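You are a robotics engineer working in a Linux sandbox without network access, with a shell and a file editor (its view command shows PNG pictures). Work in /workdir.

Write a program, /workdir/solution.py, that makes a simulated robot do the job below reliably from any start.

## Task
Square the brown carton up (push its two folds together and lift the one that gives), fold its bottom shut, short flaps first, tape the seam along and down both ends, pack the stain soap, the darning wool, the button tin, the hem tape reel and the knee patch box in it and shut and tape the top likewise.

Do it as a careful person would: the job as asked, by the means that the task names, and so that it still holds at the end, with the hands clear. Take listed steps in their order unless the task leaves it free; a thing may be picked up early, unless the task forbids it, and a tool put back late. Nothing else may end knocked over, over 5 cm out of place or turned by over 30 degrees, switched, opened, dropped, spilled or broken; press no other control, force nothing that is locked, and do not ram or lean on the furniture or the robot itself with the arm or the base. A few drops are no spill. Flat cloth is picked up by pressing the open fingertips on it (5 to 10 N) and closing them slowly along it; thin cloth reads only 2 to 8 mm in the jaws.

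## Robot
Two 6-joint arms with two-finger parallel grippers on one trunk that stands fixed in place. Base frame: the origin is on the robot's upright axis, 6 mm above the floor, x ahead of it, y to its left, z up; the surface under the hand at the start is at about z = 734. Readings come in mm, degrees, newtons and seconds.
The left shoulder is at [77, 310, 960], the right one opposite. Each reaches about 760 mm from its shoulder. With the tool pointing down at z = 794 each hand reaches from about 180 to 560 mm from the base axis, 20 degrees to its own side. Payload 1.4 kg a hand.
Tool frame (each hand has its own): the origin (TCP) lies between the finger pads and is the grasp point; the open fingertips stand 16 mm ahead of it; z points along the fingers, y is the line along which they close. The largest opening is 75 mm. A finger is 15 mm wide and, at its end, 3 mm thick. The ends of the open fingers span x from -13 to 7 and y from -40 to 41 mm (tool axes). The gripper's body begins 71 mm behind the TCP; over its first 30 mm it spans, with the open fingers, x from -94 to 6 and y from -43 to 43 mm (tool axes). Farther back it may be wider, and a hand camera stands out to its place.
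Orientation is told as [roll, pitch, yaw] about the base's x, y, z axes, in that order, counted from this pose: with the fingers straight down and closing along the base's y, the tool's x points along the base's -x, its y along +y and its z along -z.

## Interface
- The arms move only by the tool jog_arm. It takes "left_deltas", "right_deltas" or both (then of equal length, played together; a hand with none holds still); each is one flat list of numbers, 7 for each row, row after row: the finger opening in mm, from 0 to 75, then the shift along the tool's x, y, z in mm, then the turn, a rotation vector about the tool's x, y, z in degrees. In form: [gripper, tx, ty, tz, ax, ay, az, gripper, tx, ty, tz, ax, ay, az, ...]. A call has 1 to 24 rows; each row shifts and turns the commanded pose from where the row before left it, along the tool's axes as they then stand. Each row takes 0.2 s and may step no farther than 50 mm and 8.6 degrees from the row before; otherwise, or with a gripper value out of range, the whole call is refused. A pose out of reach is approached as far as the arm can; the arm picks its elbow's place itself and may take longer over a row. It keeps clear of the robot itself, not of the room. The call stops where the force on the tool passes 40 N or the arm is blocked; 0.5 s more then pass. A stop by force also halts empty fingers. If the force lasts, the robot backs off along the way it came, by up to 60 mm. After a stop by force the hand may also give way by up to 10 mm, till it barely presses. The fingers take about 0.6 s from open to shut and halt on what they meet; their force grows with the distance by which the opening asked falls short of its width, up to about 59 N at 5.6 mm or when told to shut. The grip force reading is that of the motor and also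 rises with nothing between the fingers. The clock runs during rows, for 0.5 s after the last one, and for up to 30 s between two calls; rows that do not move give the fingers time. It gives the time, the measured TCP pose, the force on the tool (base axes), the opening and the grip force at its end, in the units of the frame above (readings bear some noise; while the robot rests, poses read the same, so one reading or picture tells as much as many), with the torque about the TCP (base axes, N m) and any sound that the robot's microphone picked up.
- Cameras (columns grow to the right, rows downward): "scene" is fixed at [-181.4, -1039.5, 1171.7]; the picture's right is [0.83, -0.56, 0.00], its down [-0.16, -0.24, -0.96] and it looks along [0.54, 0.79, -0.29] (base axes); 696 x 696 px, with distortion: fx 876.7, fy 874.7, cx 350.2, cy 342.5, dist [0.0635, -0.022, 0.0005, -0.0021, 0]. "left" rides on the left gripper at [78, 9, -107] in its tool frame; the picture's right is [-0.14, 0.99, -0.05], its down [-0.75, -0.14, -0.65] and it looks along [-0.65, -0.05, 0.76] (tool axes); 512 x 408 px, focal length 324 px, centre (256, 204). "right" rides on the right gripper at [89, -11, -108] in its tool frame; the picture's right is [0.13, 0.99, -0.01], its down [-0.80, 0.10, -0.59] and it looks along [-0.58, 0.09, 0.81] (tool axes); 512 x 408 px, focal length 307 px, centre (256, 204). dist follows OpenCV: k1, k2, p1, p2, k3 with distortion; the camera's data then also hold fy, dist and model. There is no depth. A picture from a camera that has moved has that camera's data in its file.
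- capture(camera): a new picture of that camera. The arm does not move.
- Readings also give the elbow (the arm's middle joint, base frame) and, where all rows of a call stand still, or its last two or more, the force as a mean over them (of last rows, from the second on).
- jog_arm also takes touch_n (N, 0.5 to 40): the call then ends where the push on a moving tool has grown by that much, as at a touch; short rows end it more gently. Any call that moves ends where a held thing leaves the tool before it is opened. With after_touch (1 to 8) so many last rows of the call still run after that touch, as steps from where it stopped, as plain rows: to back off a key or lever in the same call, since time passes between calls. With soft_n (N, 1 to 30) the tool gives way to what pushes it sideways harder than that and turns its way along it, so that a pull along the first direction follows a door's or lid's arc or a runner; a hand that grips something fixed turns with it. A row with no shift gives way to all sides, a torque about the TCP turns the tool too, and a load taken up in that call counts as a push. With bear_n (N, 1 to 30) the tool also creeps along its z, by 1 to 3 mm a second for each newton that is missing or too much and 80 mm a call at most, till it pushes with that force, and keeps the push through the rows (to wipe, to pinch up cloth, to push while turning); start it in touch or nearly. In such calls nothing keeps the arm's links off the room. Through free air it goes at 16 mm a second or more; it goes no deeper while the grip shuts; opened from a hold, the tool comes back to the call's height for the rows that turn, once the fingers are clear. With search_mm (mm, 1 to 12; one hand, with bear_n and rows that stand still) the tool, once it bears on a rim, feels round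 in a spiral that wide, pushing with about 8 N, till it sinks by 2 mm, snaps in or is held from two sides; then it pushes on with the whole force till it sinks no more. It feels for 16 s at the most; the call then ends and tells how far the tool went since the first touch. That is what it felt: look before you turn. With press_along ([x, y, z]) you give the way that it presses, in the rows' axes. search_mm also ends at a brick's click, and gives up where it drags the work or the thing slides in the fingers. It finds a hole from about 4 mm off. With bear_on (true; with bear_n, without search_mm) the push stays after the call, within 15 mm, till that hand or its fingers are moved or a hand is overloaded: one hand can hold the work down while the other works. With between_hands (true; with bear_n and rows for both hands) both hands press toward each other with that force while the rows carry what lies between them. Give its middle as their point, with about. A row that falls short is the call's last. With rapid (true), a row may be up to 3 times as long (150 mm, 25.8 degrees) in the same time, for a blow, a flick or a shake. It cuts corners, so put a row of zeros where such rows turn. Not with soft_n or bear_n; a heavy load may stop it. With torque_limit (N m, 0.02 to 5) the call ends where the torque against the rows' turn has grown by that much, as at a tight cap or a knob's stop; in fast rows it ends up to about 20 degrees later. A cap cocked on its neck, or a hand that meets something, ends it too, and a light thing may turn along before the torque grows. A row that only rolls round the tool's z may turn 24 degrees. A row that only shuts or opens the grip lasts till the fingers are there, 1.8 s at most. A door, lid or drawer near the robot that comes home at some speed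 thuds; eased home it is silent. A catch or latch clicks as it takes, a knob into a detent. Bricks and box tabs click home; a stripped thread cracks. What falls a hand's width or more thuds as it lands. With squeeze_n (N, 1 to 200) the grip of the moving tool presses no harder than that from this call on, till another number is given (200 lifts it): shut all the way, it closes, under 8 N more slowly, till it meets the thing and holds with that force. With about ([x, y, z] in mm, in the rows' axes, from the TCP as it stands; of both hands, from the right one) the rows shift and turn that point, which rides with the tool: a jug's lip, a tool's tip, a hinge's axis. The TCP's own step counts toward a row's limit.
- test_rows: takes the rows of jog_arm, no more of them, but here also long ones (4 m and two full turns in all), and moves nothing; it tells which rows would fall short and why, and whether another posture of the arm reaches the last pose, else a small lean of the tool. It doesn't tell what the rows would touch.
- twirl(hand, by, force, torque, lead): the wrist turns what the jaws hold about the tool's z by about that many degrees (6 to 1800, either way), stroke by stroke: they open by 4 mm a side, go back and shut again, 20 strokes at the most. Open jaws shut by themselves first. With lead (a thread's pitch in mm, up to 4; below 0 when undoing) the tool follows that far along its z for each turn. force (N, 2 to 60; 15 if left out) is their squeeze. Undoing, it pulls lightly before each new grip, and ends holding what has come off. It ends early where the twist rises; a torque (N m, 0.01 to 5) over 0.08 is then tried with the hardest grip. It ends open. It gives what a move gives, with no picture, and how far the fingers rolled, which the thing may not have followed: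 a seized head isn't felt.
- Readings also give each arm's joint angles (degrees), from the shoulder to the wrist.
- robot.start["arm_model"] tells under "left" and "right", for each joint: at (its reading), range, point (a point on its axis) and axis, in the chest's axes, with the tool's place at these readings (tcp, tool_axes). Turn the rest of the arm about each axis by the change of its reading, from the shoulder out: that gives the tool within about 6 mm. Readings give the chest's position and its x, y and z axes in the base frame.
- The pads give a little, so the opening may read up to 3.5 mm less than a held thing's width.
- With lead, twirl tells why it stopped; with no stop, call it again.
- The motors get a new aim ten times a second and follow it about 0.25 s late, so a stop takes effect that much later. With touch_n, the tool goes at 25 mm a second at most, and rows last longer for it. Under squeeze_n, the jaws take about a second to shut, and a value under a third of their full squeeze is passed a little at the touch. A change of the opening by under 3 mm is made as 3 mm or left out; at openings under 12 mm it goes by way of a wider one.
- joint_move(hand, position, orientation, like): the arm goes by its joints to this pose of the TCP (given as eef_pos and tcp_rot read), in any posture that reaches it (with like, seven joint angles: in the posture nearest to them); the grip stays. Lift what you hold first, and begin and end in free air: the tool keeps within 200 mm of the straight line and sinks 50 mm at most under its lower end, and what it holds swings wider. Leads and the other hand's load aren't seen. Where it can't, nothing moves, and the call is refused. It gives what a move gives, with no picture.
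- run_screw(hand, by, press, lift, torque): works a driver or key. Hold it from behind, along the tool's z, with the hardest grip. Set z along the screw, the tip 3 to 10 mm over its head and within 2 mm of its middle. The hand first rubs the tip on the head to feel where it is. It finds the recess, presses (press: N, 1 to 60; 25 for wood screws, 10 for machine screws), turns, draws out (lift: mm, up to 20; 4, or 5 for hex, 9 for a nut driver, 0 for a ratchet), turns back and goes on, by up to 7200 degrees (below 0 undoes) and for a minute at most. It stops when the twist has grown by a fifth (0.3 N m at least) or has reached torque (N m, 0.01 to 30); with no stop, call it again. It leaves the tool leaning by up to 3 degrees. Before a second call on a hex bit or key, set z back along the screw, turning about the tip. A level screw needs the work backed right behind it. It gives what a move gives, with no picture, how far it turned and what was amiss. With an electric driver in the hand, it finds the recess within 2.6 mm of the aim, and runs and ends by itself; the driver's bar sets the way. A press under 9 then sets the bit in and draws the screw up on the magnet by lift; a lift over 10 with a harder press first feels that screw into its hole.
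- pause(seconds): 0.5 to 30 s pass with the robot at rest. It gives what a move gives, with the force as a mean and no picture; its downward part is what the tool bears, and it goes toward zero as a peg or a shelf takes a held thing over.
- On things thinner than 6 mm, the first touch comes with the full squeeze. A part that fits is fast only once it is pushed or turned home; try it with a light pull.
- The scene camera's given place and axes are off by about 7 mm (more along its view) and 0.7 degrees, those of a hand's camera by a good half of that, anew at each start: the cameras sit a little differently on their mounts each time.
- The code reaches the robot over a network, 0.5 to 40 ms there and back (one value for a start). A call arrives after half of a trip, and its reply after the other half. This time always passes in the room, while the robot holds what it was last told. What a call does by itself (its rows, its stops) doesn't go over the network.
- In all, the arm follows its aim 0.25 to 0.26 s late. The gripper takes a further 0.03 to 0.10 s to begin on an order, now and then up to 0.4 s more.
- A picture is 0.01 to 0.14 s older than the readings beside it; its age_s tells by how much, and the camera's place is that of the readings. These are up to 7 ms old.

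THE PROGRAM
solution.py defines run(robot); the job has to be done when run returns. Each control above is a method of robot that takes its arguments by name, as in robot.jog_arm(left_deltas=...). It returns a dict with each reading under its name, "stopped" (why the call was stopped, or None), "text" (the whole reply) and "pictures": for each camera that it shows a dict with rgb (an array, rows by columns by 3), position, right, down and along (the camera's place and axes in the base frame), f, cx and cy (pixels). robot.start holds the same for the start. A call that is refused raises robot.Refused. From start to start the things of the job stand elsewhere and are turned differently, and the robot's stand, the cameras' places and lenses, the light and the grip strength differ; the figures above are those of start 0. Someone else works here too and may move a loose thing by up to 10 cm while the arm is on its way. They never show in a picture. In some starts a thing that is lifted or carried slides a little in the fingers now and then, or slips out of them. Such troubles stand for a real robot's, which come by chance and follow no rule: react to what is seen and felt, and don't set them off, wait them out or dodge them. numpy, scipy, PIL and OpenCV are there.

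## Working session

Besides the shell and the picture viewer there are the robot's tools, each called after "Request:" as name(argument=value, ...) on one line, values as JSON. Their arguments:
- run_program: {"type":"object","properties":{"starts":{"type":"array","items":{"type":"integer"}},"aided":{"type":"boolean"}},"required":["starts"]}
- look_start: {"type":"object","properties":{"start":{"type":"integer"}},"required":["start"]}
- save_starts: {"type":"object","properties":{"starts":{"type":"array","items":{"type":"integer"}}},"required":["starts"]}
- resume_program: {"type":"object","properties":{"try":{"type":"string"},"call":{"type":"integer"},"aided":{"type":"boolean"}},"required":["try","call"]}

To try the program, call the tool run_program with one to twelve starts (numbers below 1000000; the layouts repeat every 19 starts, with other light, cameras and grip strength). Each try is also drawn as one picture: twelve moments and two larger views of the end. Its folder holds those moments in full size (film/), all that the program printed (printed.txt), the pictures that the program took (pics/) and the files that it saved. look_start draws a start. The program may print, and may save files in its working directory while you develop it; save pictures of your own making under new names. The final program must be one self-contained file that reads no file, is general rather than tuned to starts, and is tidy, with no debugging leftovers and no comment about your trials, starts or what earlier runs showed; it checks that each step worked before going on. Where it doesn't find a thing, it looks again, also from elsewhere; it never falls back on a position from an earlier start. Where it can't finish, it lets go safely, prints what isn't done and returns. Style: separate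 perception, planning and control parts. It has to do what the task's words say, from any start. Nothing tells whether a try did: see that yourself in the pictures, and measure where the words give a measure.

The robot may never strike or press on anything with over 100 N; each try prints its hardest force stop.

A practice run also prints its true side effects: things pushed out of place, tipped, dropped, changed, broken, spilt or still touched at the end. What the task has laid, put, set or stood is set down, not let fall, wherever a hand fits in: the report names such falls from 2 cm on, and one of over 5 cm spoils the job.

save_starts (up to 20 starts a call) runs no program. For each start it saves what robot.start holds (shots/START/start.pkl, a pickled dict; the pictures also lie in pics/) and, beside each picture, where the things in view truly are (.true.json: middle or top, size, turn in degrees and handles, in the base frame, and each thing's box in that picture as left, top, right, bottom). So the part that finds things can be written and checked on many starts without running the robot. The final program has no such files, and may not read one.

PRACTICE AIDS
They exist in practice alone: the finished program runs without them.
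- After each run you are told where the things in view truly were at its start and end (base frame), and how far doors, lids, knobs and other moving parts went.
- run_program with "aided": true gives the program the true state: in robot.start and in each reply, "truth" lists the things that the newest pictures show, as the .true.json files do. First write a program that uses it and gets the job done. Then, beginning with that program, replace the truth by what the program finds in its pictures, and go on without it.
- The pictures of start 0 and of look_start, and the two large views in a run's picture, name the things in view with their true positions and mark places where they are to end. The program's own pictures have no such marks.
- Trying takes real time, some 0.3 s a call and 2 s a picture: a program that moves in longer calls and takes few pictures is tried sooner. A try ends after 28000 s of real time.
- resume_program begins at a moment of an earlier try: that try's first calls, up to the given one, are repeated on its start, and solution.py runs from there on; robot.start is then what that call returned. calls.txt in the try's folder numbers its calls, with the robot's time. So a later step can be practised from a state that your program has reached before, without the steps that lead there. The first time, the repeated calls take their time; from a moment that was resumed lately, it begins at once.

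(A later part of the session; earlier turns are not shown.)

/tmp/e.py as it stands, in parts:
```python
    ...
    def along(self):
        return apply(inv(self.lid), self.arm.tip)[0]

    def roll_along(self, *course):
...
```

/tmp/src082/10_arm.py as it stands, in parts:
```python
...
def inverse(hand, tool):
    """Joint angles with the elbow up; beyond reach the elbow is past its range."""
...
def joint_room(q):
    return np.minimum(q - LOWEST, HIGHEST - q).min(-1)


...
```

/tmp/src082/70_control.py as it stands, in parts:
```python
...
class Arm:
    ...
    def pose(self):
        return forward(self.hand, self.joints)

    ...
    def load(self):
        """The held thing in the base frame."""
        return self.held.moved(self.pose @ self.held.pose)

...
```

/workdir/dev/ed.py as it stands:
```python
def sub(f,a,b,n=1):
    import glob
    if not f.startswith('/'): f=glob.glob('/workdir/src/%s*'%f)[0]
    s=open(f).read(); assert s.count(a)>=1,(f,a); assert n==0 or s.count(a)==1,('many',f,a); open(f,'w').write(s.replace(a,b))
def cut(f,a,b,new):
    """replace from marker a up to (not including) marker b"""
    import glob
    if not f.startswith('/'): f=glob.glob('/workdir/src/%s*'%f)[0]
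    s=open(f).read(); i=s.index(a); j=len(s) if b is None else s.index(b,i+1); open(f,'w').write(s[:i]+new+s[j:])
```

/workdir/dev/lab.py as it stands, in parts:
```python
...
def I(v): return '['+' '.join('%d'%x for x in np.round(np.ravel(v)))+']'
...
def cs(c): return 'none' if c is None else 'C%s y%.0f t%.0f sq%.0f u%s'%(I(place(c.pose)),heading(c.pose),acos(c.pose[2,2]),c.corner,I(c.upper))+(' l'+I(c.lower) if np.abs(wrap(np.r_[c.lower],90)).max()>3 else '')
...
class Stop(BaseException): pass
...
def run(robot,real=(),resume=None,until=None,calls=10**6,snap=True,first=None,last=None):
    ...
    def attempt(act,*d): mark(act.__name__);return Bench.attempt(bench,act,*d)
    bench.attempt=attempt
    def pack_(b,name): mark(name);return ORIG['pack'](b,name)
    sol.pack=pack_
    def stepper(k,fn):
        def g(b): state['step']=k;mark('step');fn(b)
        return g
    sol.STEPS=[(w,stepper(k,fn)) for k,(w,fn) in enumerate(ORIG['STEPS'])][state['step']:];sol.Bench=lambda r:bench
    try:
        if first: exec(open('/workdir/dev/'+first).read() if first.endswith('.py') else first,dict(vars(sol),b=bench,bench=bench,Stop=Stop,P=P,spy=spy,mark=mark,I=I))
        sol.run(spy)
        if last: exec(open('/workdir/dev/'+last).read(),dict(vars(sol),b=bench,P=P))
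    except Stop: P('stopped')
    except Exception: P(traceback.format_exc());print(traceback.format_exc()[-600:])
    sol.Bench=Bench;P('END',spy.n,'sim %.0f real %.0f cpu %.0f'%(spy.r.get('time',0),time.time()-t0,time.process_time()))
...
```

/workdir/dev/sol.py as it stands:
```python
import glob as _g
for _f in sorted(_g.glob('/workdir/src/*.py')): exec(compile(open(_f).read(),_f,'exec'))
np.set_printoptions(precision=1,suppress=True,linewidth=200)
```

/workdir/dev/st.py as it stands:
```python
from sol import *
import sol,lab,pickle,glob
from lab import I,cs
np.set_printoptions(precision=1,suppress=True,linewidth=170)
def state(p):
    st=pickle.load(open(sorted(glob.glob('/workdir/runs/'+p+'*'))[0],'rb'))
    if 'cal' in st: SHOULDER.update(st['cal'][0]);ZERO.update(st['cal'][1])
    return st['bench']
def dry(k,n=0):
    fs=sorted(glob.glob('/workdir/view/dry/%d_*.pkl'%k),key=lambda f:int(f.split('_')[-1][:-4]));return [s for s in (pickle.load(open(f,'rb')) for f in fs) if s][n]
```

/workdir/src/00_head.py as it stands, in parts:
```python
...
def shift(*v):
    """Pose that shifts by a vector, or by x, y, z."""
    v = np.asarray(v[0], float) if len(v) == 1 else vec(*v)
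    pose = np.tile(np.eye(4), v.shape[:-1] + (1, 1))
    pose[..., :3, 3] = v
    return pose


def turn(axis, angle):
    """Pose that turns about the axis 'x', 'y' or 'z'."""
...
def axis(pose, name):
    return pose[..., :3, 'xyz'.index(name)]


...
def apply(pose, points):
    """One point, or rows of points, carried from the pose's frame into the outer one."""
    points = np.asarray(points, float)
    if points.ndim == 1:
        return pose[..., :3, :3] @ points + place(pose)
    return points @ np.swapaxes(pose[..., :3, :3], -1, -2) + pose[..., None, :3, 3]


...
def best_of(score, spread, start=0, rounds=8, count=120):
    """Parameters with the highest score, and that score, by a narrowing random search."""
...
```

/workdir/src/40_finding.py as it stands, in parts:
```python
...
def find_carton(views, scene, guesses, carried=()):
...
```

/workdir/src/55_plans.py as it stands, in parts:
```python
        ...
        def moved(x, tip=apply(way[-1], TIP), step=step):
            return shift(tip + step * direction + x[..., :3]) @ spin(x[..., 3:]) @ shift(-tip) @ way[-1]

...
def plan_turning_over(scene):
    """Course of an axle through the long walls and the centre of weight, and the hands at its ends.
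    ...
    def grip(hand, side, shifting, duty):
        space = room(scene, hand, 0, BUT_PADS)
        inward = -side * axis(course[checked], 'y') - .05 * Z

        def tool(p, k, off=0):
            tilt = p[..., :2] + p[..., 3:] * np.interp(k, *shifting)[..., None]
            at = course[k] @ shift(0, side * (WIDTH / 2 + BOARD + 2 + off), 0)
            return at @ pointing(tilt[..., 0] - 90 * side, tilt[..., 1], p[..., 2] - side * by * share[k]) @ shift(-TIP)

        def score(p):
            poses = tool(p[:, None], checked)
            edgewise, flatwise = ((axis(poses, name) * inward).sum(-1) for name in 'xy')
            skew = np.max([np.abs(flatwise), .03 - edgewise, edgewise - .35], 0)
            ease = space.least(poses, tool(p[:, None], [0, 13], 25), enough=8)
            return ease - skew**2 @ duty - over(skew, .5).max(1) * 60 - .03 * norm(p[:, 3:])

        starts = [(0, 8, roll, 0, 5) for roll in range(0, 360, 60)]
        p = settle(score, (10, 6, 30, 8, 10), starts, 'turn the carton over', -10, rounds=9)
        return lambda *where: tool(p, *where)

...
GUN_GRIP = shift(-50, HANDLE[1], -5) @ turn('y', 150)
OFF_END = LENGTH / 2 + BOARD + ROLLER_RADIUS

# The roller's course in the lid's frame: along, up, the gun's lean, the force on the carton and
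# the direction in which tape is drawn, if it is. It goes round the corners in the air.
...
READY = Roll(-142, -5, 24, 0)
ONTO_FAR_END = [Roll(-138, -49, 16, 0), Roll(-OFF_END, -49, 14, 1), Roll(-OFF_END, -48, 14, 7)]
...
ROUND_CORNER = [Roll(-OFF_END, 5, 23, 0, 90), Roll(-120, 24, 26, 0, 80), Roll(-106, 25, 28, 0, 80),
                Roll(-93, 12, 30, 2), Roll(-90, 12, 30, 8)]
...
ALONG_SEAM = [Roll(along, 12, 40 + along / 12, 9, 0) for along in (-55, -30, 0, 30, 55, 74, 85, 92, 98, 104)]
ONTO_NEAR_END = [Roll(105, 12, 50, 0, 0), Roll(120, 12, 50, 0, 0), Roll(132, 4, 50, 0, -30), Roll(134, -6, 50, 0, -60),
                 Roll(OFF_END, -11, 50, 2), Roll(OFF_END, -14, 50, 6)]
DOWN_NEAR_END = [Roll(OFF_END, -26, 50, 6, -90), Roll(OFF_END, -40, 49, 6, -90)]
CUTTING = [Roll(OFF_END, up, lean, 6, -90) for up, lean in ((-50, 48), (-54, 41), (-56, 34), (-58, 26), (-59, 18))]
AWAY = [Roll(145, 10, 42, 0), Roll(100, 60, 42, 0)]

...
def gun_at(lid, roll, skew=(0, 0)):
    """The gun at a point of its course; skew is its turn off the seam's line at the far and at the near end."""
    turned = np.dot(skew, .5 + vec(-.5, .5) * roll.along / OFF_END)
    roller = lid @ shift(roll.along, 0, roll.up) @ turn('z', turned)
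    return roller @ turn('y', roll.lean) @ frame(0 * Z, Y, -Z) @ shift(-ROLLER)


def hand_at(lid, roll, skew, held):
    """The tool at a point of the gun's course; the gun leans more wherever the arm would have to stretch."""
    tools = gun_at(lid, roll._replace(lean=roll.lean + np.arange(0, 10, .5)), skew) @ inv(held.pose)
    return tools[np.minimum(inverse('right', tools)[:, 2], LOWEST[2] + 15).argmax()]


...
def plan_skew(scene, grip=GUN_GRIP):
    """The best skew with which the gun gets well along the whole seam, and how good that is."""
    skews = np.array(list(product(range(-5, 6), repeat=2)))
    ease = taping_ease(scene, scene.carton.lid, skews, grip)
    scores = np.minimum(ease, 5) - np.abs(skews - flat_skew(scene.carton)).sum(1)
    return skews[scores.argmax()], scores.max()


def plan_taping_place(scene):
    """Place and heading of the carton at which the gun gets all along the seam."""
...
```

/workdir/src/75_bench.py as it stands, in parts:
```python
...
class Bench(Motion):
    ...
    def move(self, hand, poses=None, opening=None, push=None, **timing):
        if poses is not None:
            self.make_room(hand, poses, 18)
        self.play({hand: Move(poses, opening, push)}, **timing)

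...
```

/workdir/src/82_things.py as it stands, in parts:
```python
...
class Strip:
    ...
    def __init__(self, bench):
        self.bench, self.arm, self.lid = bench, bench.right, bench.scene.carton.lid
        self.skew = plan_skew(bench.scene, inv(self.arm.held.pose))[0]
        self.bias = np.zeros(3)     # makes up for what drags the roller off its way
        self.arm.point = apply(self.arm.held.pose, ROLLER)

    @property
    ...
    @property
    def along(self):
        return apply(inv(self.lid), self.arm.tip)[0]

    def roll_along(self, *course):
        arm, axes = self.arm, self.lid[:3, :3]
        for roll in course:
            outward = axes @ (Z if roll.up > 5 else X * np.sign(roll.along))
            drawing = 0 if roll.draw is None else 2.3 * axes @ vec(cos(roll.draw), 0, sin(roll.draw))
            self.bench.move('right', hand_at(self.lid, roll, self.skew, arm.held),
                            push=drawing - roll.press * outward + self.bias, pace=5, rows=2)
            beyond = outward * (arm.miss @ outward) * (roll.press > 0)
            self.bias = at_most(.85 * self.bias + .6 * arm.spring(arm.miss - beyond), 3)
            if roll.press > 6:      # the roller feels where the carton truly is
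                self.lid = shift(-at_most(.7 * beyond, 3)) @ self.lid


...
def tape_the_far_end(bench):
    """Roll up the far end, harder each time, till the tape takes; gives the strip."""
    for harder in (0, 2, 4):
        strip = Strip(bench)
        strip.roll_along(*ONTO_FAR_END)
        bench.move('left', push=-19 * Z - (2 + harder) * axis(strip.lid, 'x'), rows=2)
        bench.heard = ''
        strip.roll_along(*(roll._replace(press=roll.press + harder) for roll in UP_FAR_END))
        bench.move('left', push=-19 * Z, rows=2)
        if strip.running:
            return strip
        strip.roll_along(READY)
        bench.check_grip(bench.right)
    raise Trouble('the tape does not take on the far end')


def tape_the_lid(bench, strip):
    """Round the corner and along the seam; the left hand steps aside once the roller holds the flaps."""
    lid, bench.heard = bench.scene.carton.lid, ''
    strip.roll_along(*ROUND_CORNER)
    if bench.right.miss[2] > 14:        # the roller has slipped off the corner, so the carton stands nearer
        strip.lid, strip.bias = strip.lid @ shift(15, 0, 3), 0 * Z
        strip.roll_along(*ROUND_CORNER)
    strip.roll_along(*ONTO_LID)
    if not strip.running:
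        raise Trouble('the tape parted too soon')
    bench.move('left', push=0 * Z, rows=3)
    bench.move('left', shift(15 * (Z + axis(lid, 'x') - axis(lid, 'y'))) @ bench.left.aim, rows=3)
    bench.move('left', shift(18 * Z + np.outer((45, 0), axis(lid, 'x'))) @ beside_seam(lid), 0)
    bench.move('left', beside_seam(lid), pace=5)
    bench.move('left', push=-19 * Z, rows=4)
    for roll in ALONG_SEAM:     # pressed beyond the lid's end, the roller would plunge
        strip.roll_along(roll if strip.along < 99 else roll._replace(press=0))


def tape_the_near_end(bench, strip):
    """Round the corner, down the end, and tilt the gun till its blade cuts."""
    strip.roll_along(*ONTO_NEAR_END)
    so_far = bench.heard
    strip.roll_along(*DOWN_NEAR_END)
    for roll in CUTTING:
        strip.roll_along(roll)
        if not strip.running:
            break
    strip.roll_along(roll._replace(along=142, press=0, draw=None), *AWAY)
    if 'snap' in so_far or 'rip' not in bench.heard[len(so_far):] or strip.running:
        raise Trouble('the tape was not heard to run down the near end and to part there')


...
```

```bash
cd /workdir && cat > dev/z3.py <<'EOF'
from st import *
for r,n in (('201',371),('202',375),('198',366),('197',466)):
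    sc=state('102_start%s/s_%04d'%(r,n))['scene'];c=sc.carton;sk,s=plan_skew(sc);print(r,cs(c),sk,'%.1f'%s,'place',plan_taping_place(sc))
    for roll in (READY,ONTO_FAR_END[0],ROUND_CORNER[1],ALONG_SEAM[-1],ONTO_NEAR_END[1],ONTO_NEAR_END[3],DOWN_NEAR_END[0],CUTTING[-1]):
        print('   ',roll[:3],*[I(inverse('right',gun_at(c.lid,roll,k)@GUN_GRIP)) for k in (sk,(-10,-10))])
    if r=='202': break
print(LOWEST,HIGHEST)
EOF
dev/py dev/z3.py; dev/g 102 203 355 378 | cut -c1-170; sed -n '/^def plan_turning/,/start = frame/p' src/55_plans.py; sed -n '/^def turn_the_carton_over/,$p' src/80_carton.py; grep -n "upturned\|sideways" -A3 src/20_things.py
```

```text
201 C[464 -203 866] y-175 t1 sq88 u[90 90 90 90] [-5 -1] -21.7 place [ 452.9 -192.1  176.2]
    (-142, -5, 24) [-6 56 -67 88 61 79] [-5 42 -40 66 59 89]
    (-138, -49, 16) [-5 66 -94 112 60 79] [-5 56 -58 78 59 89]
    (-120, 24, 26) [-6 44 -51 84 62 77] [-6 34 -32 65 60 88]
    (104, 12, 48.666666666666664) [-26 -15 37 87 69 18] [-22 -34 48 59 69 56]
    (120, 12, 50) [-30 -16 39 95 68 7] [-25 -36 49 69 70 46]
    (134, -6, 50) [-33 -15 44 96 67 0] [-29 -36 53 75 70 36]
    (125.5, -26, 50) [-31 -13 47 87 68 4] [-27 -35 57 63 70 43]
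    (125.5, -59, 18) [-16 5 23 82 59 48] [-16 -5 32 67 61 66]
202 C[478 -193 868] y-170 t0 sq88 u[90 90 90 91] [-5 -1] -30.2 place [ 520.1 -135.   174.5]
    (-142, -5, 24) [-3 60 -84 99 60 74] [-3 45 -48 68 59 85]
    (-138, -49, 16) [-3 65 -101 118 59 75] [-3 64 -78 87 58 85]
    (-120, 24, 26) [-4 52 -68 91 61 72] [-3 36 -39 67 59 84]
    (104, 12, 48.666666666666664) [-27 -10 32 94 65 4] [-25 -26 41 73 69 34]
    (120, 12, 50) [-32 -11 35 100 63 -6] [-29 -26 42 83 68 20]
    (134, -6, 50) [-35 -11 41 100 61 -12] [-33 -26 47 88 67 9]
    (125.5, -26, 50) [-33 -9 43 92 62 -9] [-31 -25 51 78 68 16]
    (125.5, -59, 18) [-16 7 19 84 56 41] [-16 -3 28 71 59 57]
[-140.  -88.  -66.  -88.  -88. -118.] [140. 118.  85.  88.  88. 118.]
355 roll_alo:94 R[376 -182 980] m[-3 -1 -5] F[-1 0 4] g22 held[7 2 -6] T[94 -17 61] lean 44 yaw 8 roll -2
356 back_off:66 L[519 -111 920] m[1 -3 0] F[0 0 -2] g0
357 back_off:70 L[521 -112 981] m[-1 0 -1] F[-1 1 0] g0
358 back_off:66 R[288 -169 1130] m[-2 -1 -5] F[-3 -3 3] g22 held[6 2 -6]
359 == find_held [320 -187 1119] y6 
      true [326 -185 1113] y7 was [320 -187 1119] y6
361 go:48 R[480 -537 818] m[1 -2 3] F[-1 0 7] g22 held[10 5 -1]
362 lay_down:34 R[479 -538 772] m[3 -1 5] F[0 0 7] g22 held[12 5 1]
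363 lay_down:36 R[485 -543 744] m[-3 4 -2] F[1 1 5] g22 held[13 6 1]
364 lay_down:38 R[486 -543 743] m[-5 5 -1] F[0 0 -3] g22 held[12 6 2]
365 lay_down:44 R[486 -544 744] m[-5 5 -1] F[0 0 1] g22 held[12 7 1]
366 lay_down:46 R[486 -544 744] m[-4 5 -1] F[0 0 0] g55
367 lay_down:47 R[481 -539 816] m[1 0 5] F[-1 0 2] g55
368 go:48 R[330 -267 1053] m[2 0 2] F[0 0 0] g75
369 go:48 L[348 62 1088] m[-1 -1 2] F[-1 0 1] g75
371 == find_carton C[480 -176 856] y-168 t1 u[90 89 90 78] 
      true C[482 -176 862] y-169 u[92 90 93 90]
MARK 371 step
MARK 371 turncarton_over
371 go:48 R[330 -267 1053] m[2 1 2] F[0 0 0] g75
!! Setback: the right arm cannot reach.
373 == find_carton C[480 -176 857] y-168 t1 u[90 89 90 78] 
      true C[482 -176 862] y-169 u[92 90 93 90]
MARK 373 turncarton_over
373 go:48 R[330 -267 1053] m[2 1 2] F[0 0 0] g75
!! Setback: the right arm cannot reach.
375 == find_carton C[480 -176 857] y-168 t1 u[90 89 90 78] 
      true C[482 -176 862] y-169 u[92 90 93 90]
MARK 375 turncarton_over
375 go:48 R[330 -267 1053] m[2 1 2] F[0 0 0] g75
!! Setback: the right arm cannot reach.
377 == find_carton C[480 -176 857] y-168 t1 u[90 89 90 78] 
      true C[482 -176 862] y-169 u[92 90 93 90]
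!! Not done: turn the carton over, pack the goods, fold the top shut, tape the top (could not turn the carton over).
378 park:51 L[314 322 1060] m[-1 1 0] F[0 0 0] g75
def plan_turning_over(scene):
    """Course of an axle through the long walls and the centre of weight, and the hands at its ends.

    Only the pads grip, not the fingers' slick backs, so one hand must always be square to its wall:
    the left one at first, and the right one when the left has to rise clear of the goods.
    """
    carton, (x, y, yaw) = scene.carton, scene.upturned
    leftward = axis(carton.wall(side_flaps(carton)['left']), 'y')
    start = frame(apply(carton.pose, (0, 0, -14)), Z, np.cross(leftward, Z))
def turn_the_carton_over(bench):
    """Lift it between the fingertips of both hands and roll them till its closed end is down."""
    course, tools, upturned = plan_turning_over(bench.scene)
    bias, last = {hand: 0 * Z for hand in HANDS}, len(course) - 1

    def hold(k, squeeze, lift=0, off=0, **timing):
        across = axis(course[k], 'y')
        bench.play({hand: Move(tools[hand](k, off), push=lift * Z - side * squeeze * across + bias[hand])
                    for hand, side in zip(HANDS, (1, -1))}, **timing)
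        for hand, arm in bench.arms.items():
            back = arm.spring(arm.miss - across * (arm.miss @ across))
            bias[hand] = at_most(.7 * bias[hand] + .3 * (back - across * (back @ across)), squeeze / 4 + .01)

    bench.approach(upturned, **{hand: (tools[hand](0, 25), 0) for hand in reversed(HANDS)})
    hold(0, 1, pace=6)
    hold(0, 7.5, rows=5)
    for k in range(1, last):
        hold(k, 7.5, .5, pace=7)
        if norm(bench.left.tip - bench.right.tip) < WIDTH - 10:
            raise Trouble('the carton slipped')
    hold(last, 7, -1, pace=6)
    hold(last, 3, -2, rows=5)
    hold(last, 0, rows=4)
    hold(last, 0, off=25, pace=6)
162:        self.sideways = 425, min(tray_side - 150, -212), -85
163:        self.upturned = 445, line, -13
164-
165-    def blocks(self, without=None):
166-        """All but the carton."""
```

```bash
cd /workdir && cat > dev/z4.py <<'EOF'
from st import *
def settle(score,spread,start,what,at_least=-6,**k):
    x,best=best_of(score,spread,np.array(start,float),**k);print(' ',I(x),'%.0f'%best,end='');return x
sol.settle=settle
for r,n in (('203',371),('196','0363')):
    f=[l for l in open('/workdir/runs/102_start%s/log.txt'%r) if l.startswith('MARK') and 'turn_the' in l][0].split()[1]
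    sc=state('102_start%s/s_%04d'%(r,int(f)))['scene'];c=sc.carton;print(r,cs(c),sc.upturned)
    for x,y,h in ((460,-190,178),(470,-190,184),(480,-176,188),(480,-176,192),(450,-176,192),(500,-200,180),(430,-200,180),(460,-190,168)):
        sc.carton=c.moved(shift(x,y,c.pose[2,3])@turn('z',h));print(x,y,h,end='')
        co,tools,_=plan_turning_over(sc)
        print('  room',*[I(joint_room(inverse(h,np.r_[tools[h](0,25)[None],tools[h](np.array([0,3,9,13]))]))) for h in HANDS],I(inverse('right',tools['right'](0,25))))
EOF
dev/py dev/z4.py
```

```text
203 C[480 -176 856] y-168 t1 sq88 u[90 89 90 78] (445, -170, -13)
460 -190 178  [0 4 86 4 1] 7  [-11 17 16 16 4] 7  room [11 13 25 11 15] [12 16 12 22 22] [-24 49 -1 71 71 -106]
470 -190 184  [0 5 75 9 2] 7  [-14 22 9 16 4] 6  room [11 13 27 11 20] [11 19 12 24 24] [-22 49 -7 70 67 -107]
480 -176 188  [0 5 53 -3 10] 6  [-17 20 9 15 3] 4  room [11 13 28 11 15] [11 18 12 21 21] [-20 52 -12 71 69 -107]
480 -176 192  [0 6 49 5 10] 5  [-24 6 262 0 0] -10  room [11 14 29 12 22] [-3 -3 -3 12 -2] [-24 67 -10 91 79 112]
450 -176 192  [-1 7 41 15 18] 4  [-14 21 11 12 1] -10  room [11 14 31 11 17] [0 6 -3 20 20] [-20 55 -16 85 65 -118]
500 -200 180  [1 2 77 4 5] 7  [-12 22 8 14 -3] 7  room [12 14 26 11 16] [12 20 11 19 19] [-22 53 -14 71 67 -106]
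430 -200 180  [0 5 62 -2 6] 6  [-17 15 19 23 6] 7  room [11 13 28 11 14] [11 14 14 22 22] [-29 46 7 70 73 -107]
460 -190 168  [1 2 83 2 3] 8  [-8 14 5 10 4] 7  room [13 16 16 11 14] [11 11 11 18 18] [-27 39 17 53 76 -107]
196 C[462 -203 871] y178 t1 sq88 u[90 90 90 90] (445, -170, -13)
460 -190 178  [1 2 81 3 1] 8  [-14 19 362 11 9] 5  room [24 26 28 11 14] [12 18 18 27 27] [-23 39 8 59 69 -106]
470 -190 184  [1 2 81 3 1] 8  [-13 24 5 8 3] 0  room [20 22 34 11 14] [9 16 8 26 26] [-20 47 -8 73 63 -109]
480 -176 188  [1 2 81 3 1] 8  [-16 25 2 13 3] 5  room [17 20 31 11 14] [11 18 11 27 27] [-17 47 -11 70 63 -107]
480 -176 192  [1 2 81 3 1] 8  [-28 3 260 10 -2] -12  room [14 17 29 11 14] [-7 -6 -6 6 -4] [-22 65 -8 95 81 108]
450 -176 192  [1 3 76 3 1] 7  [-23 7 263 -3 -1] -10  room [11 14 28 11 14] [-1 -3 -3 17 -3] [-24 60 -1 89 75 113]
500 -200 180  [1 2 81 3 1] 8  [-36 4 329 20 18] 4  room [27 29 29 11 14] [11 14 15 22 22] [-24 38 46 -66 77 -49]
430 -200 180  [1 2 81 3 1] 8  [-16 21 8 15 8] 5  room [17 20 31 11 14] [11 20 18 29 29] [-26 38 11 64 66 -107]
460 -190 168  [1 2 75 2 2] 8  [-20 13 316 5 5] 7  room [13 15 15 11 14] [11 15 15 17 17] [-26 22 50 -9 75 -107]
```

```bash
cd /workdir && sed -n '/^def best_of/,/^def /p' src/00_head.py; python3 - <<'EOF'
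import sys
sys.path.insert(0,'/workdir/dev')
from ed import *
sub('55','''        starts = [(0, 8, roll, 0, 5) for roll in range(0, 360, 60)]
        p = settle(score, (10, 6, 30, 8, 10), starts, 'turn the carton over', -10, rounds=9)''','''        starts = [(*tilt, roll, -tilt[0], 5) for tilt in ((0, 8), (-16, 22)) for roll in range(15, 360, 60)]
        p = settle(score, (8, 6, 25, 8, 10), starts, 'turn the carton over', -10, rounds=9, count=400)''')
EOF
time dev/py dev/z4.py
```

```text
def best_of(score, spread, start=0, rounds=8, count=120):
    """Parameters with the highest score, and that score, by a narrowing random search."""
    rng = np.random.default_rng(0)
    spread = np.array(spread, float)
    kept = np.atleast_2d(start + 0 * spread)
    for k in range(rounds):
        size = count * (3 if k == 0 else 1)
        trials = kept[rng.integers(len(kept), size=size)] + rng.normal(size=(size, len(spread))) * spread * .62**k
        trials = np.r_[kept, trials]
        scores = score(trials)
        kept = trials[np.argsort(-scores)[:rounds + 1 - k]]
    return kept[0], scores.max()


class Trouble(Exception):
    """A step that could not be done."""
203 C[480 -176 856] y-168 t1 sq88 u[90 89 90 78] (445, -170, -13)
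460 -190 178  [0 3 74 3 3] 7  [-10 18 16 15 2] 7  room [11 13 26 11 15] [11 16 11 21 21] [-24 49 -2 72 70 -107]
470 -190 184  [0 4 58 4 9] 7  [-14 21 10 17 -2] 7  room [11 13 27 11 19] [11 18 11 20 20] [-22 50 -8 71 67 -107]
480 -176 188  [0 5 53 8 10] 6  [-16 22 8 19 -2] 7  room [11 13 28 11 24] [11 19 11 19 19] [-19 52 -12 71 67 -107]
480 -176 192  [-1 6 47 6 11] 5  [-19 25 5 20 -6] 6  room [11 14 29 11 23] [11 17 11 18 18] [-18 51 -14 70 64 -107]
450 -176 192  [-1 7 40 13 14] 4  [-18 26 8 20 -7] 6  room [11 14 31 11 15] [11 17 11 19 19] [-19 47 -6 69 63 -107]
500 -200 180  [1 2 87 3 2] 8  [-13 19 8 15 1] 7  room [11 14 25 11 14] [11 17 12 20 20] [-23 53 -13 71 70 -107]
430 -200 180  [0 5 55 3 10] 7  [-12 21 17 17 -1] 7  room [11 13 28 11 19] [11 19 11 21 21] [-27 44 5 70 66 -107]
460 -190 168  [1 2 82 2 3] 8  [-4 14 24 12 6] 7  room [13 16 16 11 14] [14 12 12 18 23] [-26 46 6 67 74 -99]
196 C[462 -203 871] y178 t1 sq88 u[90 90 90 90] (445, -170, -13)
460 -190 178  [1 2 73 2 3] 8  [-27 12 325 14 9] 6  room [24 26 28 11 14] [11 13 13 20 20] [-25 27 39 6 77 -106]
470 -190 184  [1 2 80 2 2] 8  [-28 19 -21 18 4] 6  room [20 22 34 11 14] [14 19 19 23 23] [-22 31 22 30 70 -104]
480 -176 188  [1 2 74 2 3] 8  [-26 18 -15 18 7] 6  room [17 20 32 11 14] [12 17 17 24 24] [-19 38 10 43 71 -106]
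480 -176 192  [1 2 78 2 2] 8  [-29 21 -15 21 4] 5  room [14 17 29 11 14] [12 20 20 24 24] [-18 39 7 45 68 -106]
450 -176 192  [1 3 74 3 1] 7  [-23 25 -1 19 3] 5  room [11 14 28 11 14] [11 18 18 27 27] [-18 41 2 61 63 -107]
500 -200 180  [1 2 76 2 2] 8  [-22 23 -20 12 1] 6  room [27 29 29 11 14] [12 21 21 23 23] [-21 35 12 39 66 -106]
430 -200 180  [1 2 80 2 2] 8  [-28 19 -21 18 5] 6  room [17 20 31 11 14] [11 18 18 23 23] [-27 23 35 27 71 -107]
460 -190 168  [1 2 75 2 2] 8  [-18 16 325 5 4] 7  room [13 15 15 11 14] [11 18 18 19 19] [-25 21 44 7 72 -107]
real	0m9.741s
user	0m8.697s
sys	0m0.212s
```

```bash
cd /workdir && python3 - <<'EOF'
import sys
sys.path.insert(0,'/workdir/dev')
from ed import *
sub('82','''        self.arm.point = apply(self.arm.held.pose, ROLLER)
''','''        self.laid_to = np.zeros(3)  # where the roller was when the tape was last heard to unwind
        self.arm.point = apply(self.arm.held.pose, ROLLER)
''')
sub('82','''    def along(self):
        return apply(inv(self.lid), self.arm.tip)[0]
''','''    def roller(self):
        return apply(inv(self.lid), self.arm.tip)
''')
sub('82','''            self.bench.move('right', hand_at(self.lid, roll, self.skew, arm.held),
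                            push=drawing - roll.press * outward + self.bias, pace=5, rows=2)
''','''            rips = self.bench.heard.count('rip')
            self.bench.move('right', hand_at(self.lid, roll, self.skew, arm.held),
                            push=drawing - roll.press * outward + self.bias, pace=5, rows=2)
            if self.bench.heard.count('rip') > rips:
                self.laid_to = self.roller
''')
sub('82','''        strip.roll_along(*(roll._replace(press=roll.press + harder) for roll in UP_FAR_END))
''','''        for roll in UP_FAR_END:
            if roll.up < -25 or strip.running:
                strip.roll_along(roll._replace(press=roll.press + harder))
''')
sub('82','strip.along < 99','strip.roller[0] < 99')
sub('82','''    so_far = bench.heard
    strip.roll_along(*DOWN_NEAR_END)
''','''    whole = 'snap' not in bench.heard
    bench.move('left', push=-19 * Z + 2 * axis(strip.lid, 'x'), rows=2)
    strip.roll_along(*DOWN_NEAR_END)
''')
sub('82','''    if 'snap' in so_far or 'rip' not in bench.heard[len(so_far):] or strip.running:''','''    if not whole or strip.laid_to[2] > -34 or strip.running:''')
sub('55','''ONTO_NEAR_END = [Roll(105, 12, 50, 0, 0), Roll(120, 12, 50, 0, 0), Roll(132, 4, 50, 0, -30), Roll(134, -6, 50, 0, -60),
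                 Roll(OFF_END, -11, 50, 2), Roll(OFF_END, -14, 50, 6)]
DOWN_NEAR_END = [Roll(OFF_END, -26, 50, 6, -90), Roll(OFF_END, -40, 49, 6, -90)]
CUTTING = [Roll(OFF_END, up, lean, 6, -90) for up, lean in ((-50, 48), (-54, 41), (-56, 34), (-58, 26), (-59, 18))]
''','''ONTO_NEAR_END = [Roll(105, 12, 50, 0, 0), Roll(120, 12, 50, 0, 0), Roll(132, 4, 50, 0, -30), Roll(134, -7, 50, 0, -60),
                 Roll(OFF_END, -13, 50, 2, -90)]
DOWN_NEAR_END = [Roll(OFF_END, -17, 50, 4.5, -90), Roll(OFF_END, -28, 50, 5, -90), Roll(OFF_END, -40, 49, 5.5, -90)]
CUTTING = [Roll(OFF_END, up, lean, 5.5, -90) for up, lean in ((-48, 48), (-51, 41), (-53, 34), (-55, 26), (-56, 18))]
''')
sub('55','''    roller = lid @ shift(roll.along, 0, roll.up) @ turn('z', turned)''','''    roller = lid @ shift(roll.along, DRAWN_ASIDE, roll.up) @ turn('z', turned)''')
sub('55','''OFF_END = LENGTH / 2 + BOARD + ROLLER_RADIUS
''','''OFF_END = LENGTH / 2 + BOARD + ROLLER_RADIUS
DRAWN_ASIDE = 2     # the pressing arm gives way to the left
''')
sub('55','''product(range(-5, 6), repeat=2)''','''product((-13, -11, -9, -7, *range(-5, 4), 5), repeat=2)''')
EOF
dev/py dev/legs.py 102; dev/py dev/z3.py | grep -v '^   '; grep -h "MARK.*tape_the" runs/102_start{197,198,199,200,201,202,203}/log.txt | cut -c1-10 | paste -s
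```

```text
201 C[464 -203 866] y-175 t1 sq88 u[90 90 90 90] [-9 -9] -10.0 place [ 446.  -169.2  179.1]
202 C[478 -193 868] y-170 t0 sq88 u[90 90 90 91] [ -9 -13] -18.2 place [ 519.7 -135.   174.2]
[-140.  -88.  -66.  -88.  -88. -118.] [140. 118.  85.  88.  88. 118.]
MARK 284 t	MARK 371 t	MARK 466 t	MARK 281 t	MARK 366 t	MARK 451 t	MARK 286 t	MARK 877 t	MARK 281 t	MARK 793 t	MARK 286 t	MARK 371 t	MARK 453 t	MARK 290 t	MARK 375 t	MARK 456 t	MARK 279 t
```

View /workdir/view/a.png

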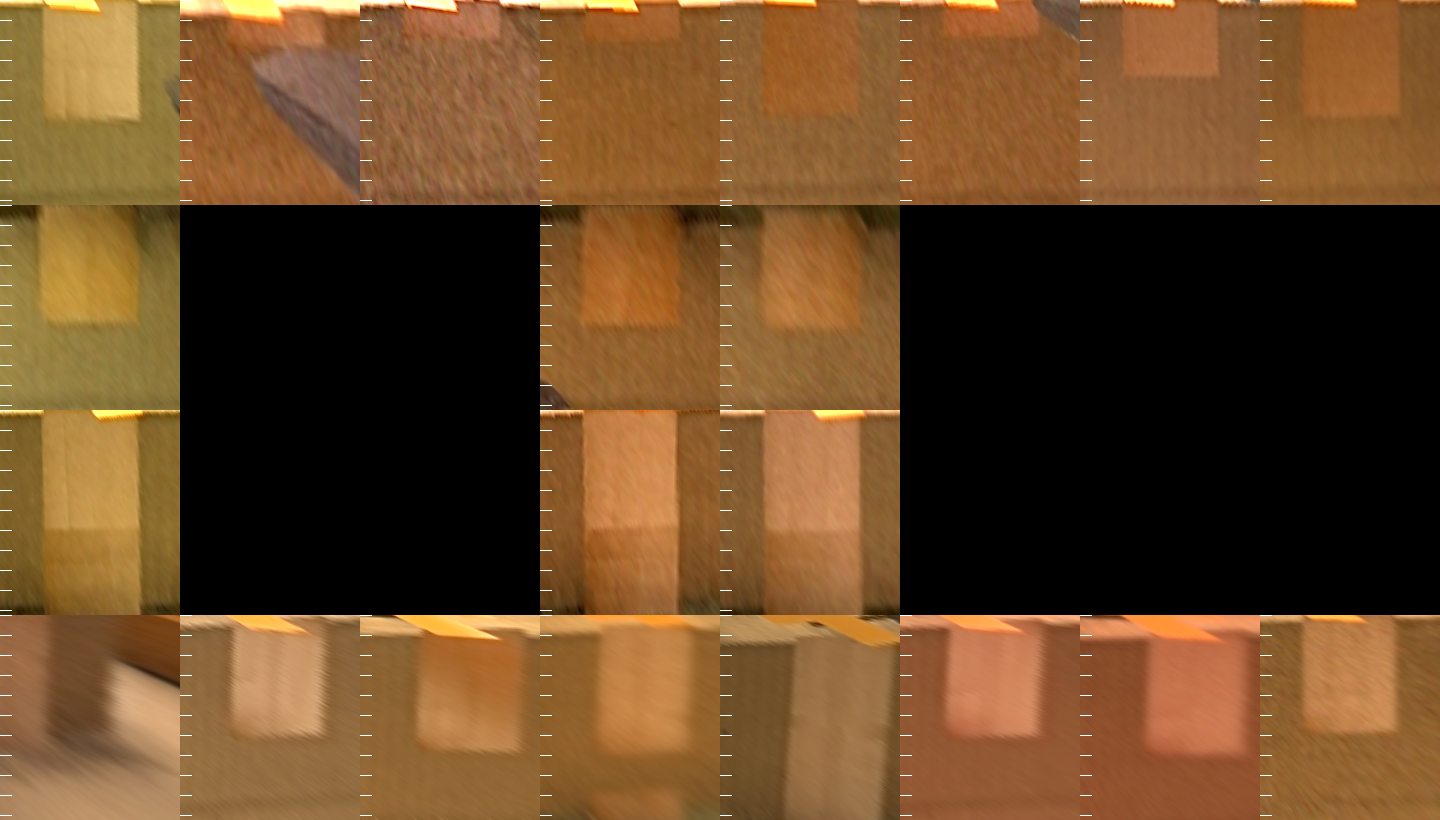

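```bash
cd /workdir
dev/use "real='all',first='y1.py',resume='102_start'"; cat > dev/y1.py <<'EOF'
b.attempt(tape_the_seam)
raise Stop
EOF
dev/py - <<'EOF'
from st import *
f=sorted(glob.glob('/workdir/runs/102_start200/d_*find_carton.pkl'))[-1]
(v,sc,g,*_),t=pickle.load(open(f,'rb'))
a=cv2.resize(v[1].rgb[40:330,100:420],None,fx=2,fy=2,interpolation=cv2.INTER_CUBIC)[...,::-1]
b=cv2.imread('/workdir/runs/102_start200/film.png');print(b.shape)
cv2.imwrite('/workdir/view/a.png',a)
EOF
```

```text
(1000, 1280, 3)
```

View /workdir/view/a.png

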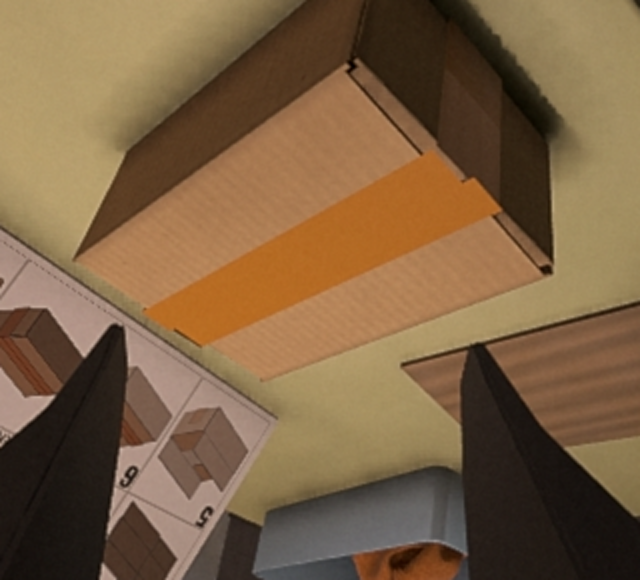

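Request:
resume_program(try="102_start202", call=290, aided=true)

```text
start 202: the program ran to its end; ended at 752 s after 86 calls; force stops 0; side effects: none; picture: runs/103_start202/film.png
truly, at the start (base frame, mm): stain soap middle [471.0, 104.0, 765.0], turned 63.0 degrees; brown carton inside top [458.0, -116.0, 824.0], turned -72.0 degrees; darning wool middle [544.0, 156.0, 771.0], turned -100.0 degrees; button tin middle [365.0, 136.0, 765.0], turned 44.0 degrees; hem tape reel middle [462.0, 220.0, 765.0], turned -154.0 degrees; knee patch box middle [366.0, 221.0, 762.0], turned -150.0 degrees; brown carton front bottom flap middle [416.0, -130.0, 747.0], turned to 0.0 degrees (shut 90.0, open 0.0); brown carton left bottom flap middle [409.0, -95.0, 753.0], turned to 0.0 degrees (shut 90.0, open 0.0); brown carton back bottom flap middle [462.0, -272.0, 756.0], turned to 0.0 degrees (shut 90.0, open 0.0); brown carton left wall middle [490.0, -69.0, 753.0], turned to 2.0 degrees (shut 90.0, open 0.0); brown carton right bottom flap middle [476.0, -305.0, 749.0], turned to -0.0 degrees (shut 90.0, open 0.0); brown carton back wall middle [547.0, -245.0, 756.0], turned to 178.0 degrees (shut 90.0, open 0.0); brown carton right wall middle [557.0, -279.0, 749.0], turned to 2.0 degrees (shut 90.0, open 0.0); brown carton left top flap middle [571.0, -43.0, 753.0], turned to 0.0 degrees (shut 90.0, open 0.0); brown carton front top flap middle [585.0, -75.0, 747.0], turned to 0.0 degrees (shut 90.0, open 0.0); brown carton back top flap middle [631.0, -218.0, 756.0], turned to 0.0 degrees (shut 90.0, open 0.0)
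truly, at the end (base frame, mm): brown carton middle [479.0, -105.0, 872.0], turned -178.0 degrees; brown carton inside top [482.0, -182.0, 916.0], turned -178.0 degrees; darning wool middle [543.0, 163.0, 771.0], turned -98.0 degrees; button tin middle [364.0, 138.0, 765.0], turned 46.0 degrees; knee patch box middle [363.0, 223.0, 762.0], turned -148.0 degrees; brown carton right bottom flap middle [405.0, -186.0, 918.0], turned to 90.1 degrees (shut 90.0, open 0.0); brown carton back bottom flap middle [476.0, -221.0, 922.0], turned to 90.3 degrees (shut 90.0, open 0.0); brown carton right wall middle [367.0, -185.0, 872.0], turned to 87.5 degrees (shut 90.0, open 0.0); brown carton back wall middle [477.0, -259.0, 872.0], turned to 92.5 degrees (shut 90.0, open 0.0); brown carton front bottom flap middle [480.0, -144.0, 922.0], turned to 90.3 degrees (shut 90.0, open 0.0); brown carton right top flap middle [367.0, -185.0, 787.0], turned to -0.0 degrees (shut 90.0, open 0.0); brown carton back top flap middle [477.0, -258.0, 783.0], turned to 1.2 degrees (shut 90.0, open 0.0); brown carton left wall middle [590.0, -179.0, 872.0], turned to 87.5 degrees (shut 90.0, open 0.0); brown carton front top flap middle [479.0, -106.0, 783.0], turned to 1.4 degrees (shut 90.0, open 0.0); goods board middle [459.0, 161.0, 748.0], turned -98.0 degrees; brown carton left top flap middle [590.0, -179.0, 787.0], turned to 0.7 degrees (shut 90.0, open 0.0)
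truly, parts that move: brown carton front bottom flap turns from 90 (shut) to 0 (open) degrees: 0 at the start, -2.6 to 90.3 on the way, 90.3 at the end; brown carton left bottom flap turns from 90 (shut) to 0 (open) degrees: 0 at the start, 0 to 150.7 on the way, 90.3 at the end; brown carton back bottom flap turns from 90 (shut) to 0 (open) degrees: 0 at the start, -10.7 to 90.3 on the way, 90.3 at the end; brown carton left wall turns from 90 (shut) to 0 (open) degrees: 2 at the start, 2 to 135 on the way, 87.5 at the end; brown carton right bottom flap turns from 90 (shut) to 0 (open) degrees: -0 at the start, -0 to 149.3 on the way, 90.1 at the end; brown carton back wall turns from 90 (shut) to 0 (open) degrees: 178 at the start, 45 to 178 on the way, 92.5 at the end; brown carton right wall turns from 90 (shut) to 0 (open) degrees: 2 at the start, 2 to 135 on the way, 87.5 at the end; brown carton left top flap turns from 90 (shut) to 0 (open) degrees: 0 at the start, 0 to 0.8 on the way, 0.7 at the end
```

Request:
resume_program(try="102_start201", call=286, aided=true)

```text
start 201: the program ran to its end; ended at 754 s after 86 calls; force stops 0; side effects: none; picture: runs/104_start201/film.png
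truly, at the start (base frame, mm): stain soap middle [602.0, 121.0, 765.0], turned 18.0 degrees; brown carton inside top [426.0, -155.0, 824.0], turned -97.0 degrees; darning wool middle [381.0, 121.0, 771.0], turned -23.0 degrees; button tin middle [416.0, 40.0, 765.0], turned 132.0 degrees; hem tape reel middle [458.0, 134.0, 765.0], turned -48.0 degrees; knee patch box middle [514.0, 86.0, 762.0], turned 134.0 degrees; brown carton left bottom flap middle [391.0, -115.0, 754.0], turned to 0.0 degrees (shut 90.0, open 0.0); brown carton front bottom flap middle [382.0, -150.0, 747.0], turned to 0.0 degrees (shut 90.0, open 0.0); brown carton back bottom flap middle [364.0, -298.0, 756.0], turned to 0.0 degrees (shut 90.0, open 0.0); brown carton left wall middle [475.0, -126.0, 754.0], turned to 2.0 degrees (shut 90.0, open 0.0); brown carton right bottom flap middle [363.0, -334.0, 750.0], turned to -0.0 degrees (shut 90.0, open 0.0); brown carton back wall middle [452.0, -309.0, 756.0], turned to 178.0 degrees (shut 90.0, open 0.0); brown carton right wall middle [447.0, -344.0, 750.0], turned to 2.0 degrees (shut 90.0, open 0.0); brown carton left top flap middle [559.0, -136.0, 754.0], turned to 0.0 degrees (shut 90.0, open 0.0); brown carton front top flap middle [559.0, -172.0, 747.0], turned to 0.0 degrees (shut 90.0, open 0.0); brown carton back top flap middle [540.0, -320.0, 756.0], turned to 0.0 degrees (shut 90.0, open 0.0)
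truly, at the end (base frame, mm): brown carton middle [459.0, -116.0, 872.0], turned 178.0 degrees; stain soap middle [602.0, 122.0, 765.0], turned 17.0 degrees; brown carton inside top [457.0, -192.0, 917.0], turned 178.0 degrees; darning wool middle [381.0, 127.0, 771.0], turned -24.0 degrees; hem tape reel middle [459.0, 139.0, 765.0], turned -49.0 degrees; knee patch box middle [514.0, 89.0, 762.0], turned 133.0 degrees; brown carton right bottom flap middle [380.0, -192.0, 918.0], turned to 91.2 degrees (shut 90.0, open 0.0); brown carton back bottom flap middle [449.0, -231.0, 922.0], turned to 90.3 degrees (shut 90.0, open 0.0); brown carton right wall middle [342.0, -189.0, 872.0], turned to 87.6 degrees (shut 90.0, open 0.0); brown carton back wall middle [448.0, -269.0, 872.0], turned to 92.4 degrees (shut 90.0, open 0.0); brown carton front bottom flap middle [458.0, -154.0, 922.0], turned to 90.4 degrees (shut 90.0, open 0.0); brown carton right top flap middle [342.0, -189.0, 787.0], turned to -0.0 degrees (shut 90.0, open 0.0); brown carton back top flap middle [448.0, -268.0, 783.0], turned to 1.1 degrees (shut 90.0, open 0.0); brown carton left wall middle [565.0, -196.0, 872.0], turned to 87.6 degrees (shut 90.0, open 0.0); brown carton front top flap middle [459.0, -116.0, 783.0], turned to 0.4 degrees (shut 90.0, open 0.0); goods board middle [486.0, 111.0, 748.0], turned -71.0 degrees
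truly, parts that move: brown carton left bottom flap turns from 90 (shut) to 0 (open) degrees: 0 at the start, 0 to 153.4 on the way, 92.2 at the end; brown carton front bottom flap turns from 90 (shut) to 0 (open) degrees: 0 at the start, -4.9 to 90.4 on the way, 90.4 at the end; brown carton back bottom flap turns from 90 (shut) to 0 (open) degrees: 0 at the start, -9.9 to 90.4 on the way, 90.3 at the end; brown carton left wall turns from 90 (shut) to 0 (open) degrees: 2 at the start, 2 to 135 on the way, 87.6 at the end; brown carton right bottom flap turns from 90 (shut) to 0 (open) degrees: -0 at the start, -0 to 152.1 on the way, 91.2 at the end; brown carton back wall turns from 90 (shut) to 0 (open) degrees: 178 at the start, 45 to 178 on the way, 92.4 at the end; brown carton right wall turns from 90 (shut) to 0 (open) degrees: 2 at the start, 2 to 135 on the way, 87.6 at the end; brown carton left top flap turns from 90 (shut) to 0 (open) degrees: 0 at the start, 0 to 0 on the way, 0 at the end
```

Request:
resume_program(try="102_start197", call=284, aided=true)

```text
start 197: the program ran to its end; ended at 760 s after 87 calls; force stops 0; side effects: none; picture: runs/105_start197/film.png
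truly, at the start (base frame, mm): brown carton middle [497.0, -123.0, 734.0], turned -88.0 degrees; stain soap middle [374.0, 167.0, 752.0], turned 13.0 degrees; brown carton inside top [452.0, -125.0, 810.0], turned -88.0 degrees; darning wool middle [472.0, 114.0, 758.0], turned 96.0 degrees; button tin middle [396.0, 86.0, 751.0], turned 166.0 degrees; hem tape reel middle [459.0, 180.0, 752.0], turned -138.0 degrees; knee patch box middle [573.0, 154.0, 749.0], turned 73.0 degrees; goods board middle [474.0, 135.0, 735.0], turned -74.0 degrees; brown carton left bottom flap middle [411.0, -91.0, 740.0], turned to 0.0 degrees (shut 90.0, open 0.0); brown carton front bottom flap middle [408.0, -126.0, 734.0], turned to 0.0 degrees (shut 90.0, open 0.0); brown carton left wall middle [495.0, -88.0, 740.0], turned to 2.0 degrees (shut 90.0, open 0.0); brown carton back bottom flap middle [413.0, -276.0, 743.0], turned to 0.0 degrees (shut 90.0, open 0.0); brown carton right bottom flap middle [418.0, -311.0, 736.0], turned to -0.0 degrees (shut 90.0, open 0.0); brown carton left top flap middle [580.0, -85.0, 740.0], turned to 0.0 degrees (shut 90.0, open 0.0); brown carton back wall middle [502.0, -273.0, 743.0], turned to 178.0 degrees (shut 90.0, open 0.0); brown carton front top flap middle [585.0, -120.0, 734.0], turned to 0.0 degrees (shut 90.0, open 0.0)
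truly, at the end (base frame, mm): brown carton middle [466.0, -117.0, 858.0], turned 178.0 degrees; stain soap middle [374.0, 167.0, 752.0], turned 13.0 degrees; brown carton inside top [464.0, -194.0, 903.0], turned 178.0 degrees; darning wool middle [472.0, 114.0, 758.0], turned 96.0 degrees; button tin middle [396.0, 86.0, 751.0], turned 166.0 degrees; hem tape reel middle [459.0, 180.0, 752.0], turned -138.0 degrees; knee patch box middle [573.0, 154.0, 749.0], turned 73.0 degrees; brown carton right bottom flap middle [387.0, -193.0, 904.0], turned to 91.7 degrees (shut 90.0, open 0.0); brown carton back bottom flap middle [456.0, -232.0, 909.0], turned to 90.3 degrees (shut 90.0, open 0.0); brown carton right wall middle [349.0, -191.0, 858.0], turned to 87.4 degrees (shut 90.0, open 0.0); brown carton back wall middle [455.0, -271.0, 858.0], turned to 92.6 degrees (shut 90.0, open 0.0); brown carton front bottom flap middle [465.0, -155.0, 909.0], turned to 90.4 degrees (shut 90.0, open 0.0); brown carton right top flap middle [349.0, -191.0, 773.0], turned to -0.0 degrees (shut 90.0, open 0.0); brown carton back top flap middle [455.0, -270.0, 770.0], turned to 1.2 degrees (shut 90.0, open 0.0); brown carton left wall middle [573.0, -197.0, 858.0], turned to 87.4 degrees (shut 90.0, open 0.0); brown carton front top flap middle [466.0, -118.0, 770.0], turned to 1.2 degrees (shut 90.0, open 0.0)
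truly, parts that move: brown carton left bottom flap turns from 90 (shut) to 0 (open) degrees: 0 at the start, -0.8 to 153.5 on the way, 92.2 at the end; brown carton front bottom flap turns from 90 (shut) to 0 (open) degrees: 0 at the start, -4 to 90.4 on the way, 90.4 at the end; brown carton left wall turns from 90 (shut) to 0 (open) degrees: 2 at the start, 2 to 135 on the way, 87.4 at the end; brown carton back bottom flap turns from 90 (shut) to 0 (open) degrees: 0 at the start, -10.9 to 90.4 on the way, 90.3 at the end; brown carton right bottom flap turns from 90 (shut) to 0 (open) degrees: -0 at the start, -0.3 to 152.8 on the way, 91.7 at the end; brown carton left top flap turns from 90 (shut) to 0 (open) degrees: 0 at the start, 0 to 0 on the way, 0 at the end; brown carton back wall turns from 90 (shut) to 0 (open) degrees: 178 at the start, 45 to 178 on the way, 92.6 at the end; brown carton front top flap turns from 90 (shut) to 0 (open) degrees: 0 at the start, 0 to 2.5 on the way, 1.2 at the end
```

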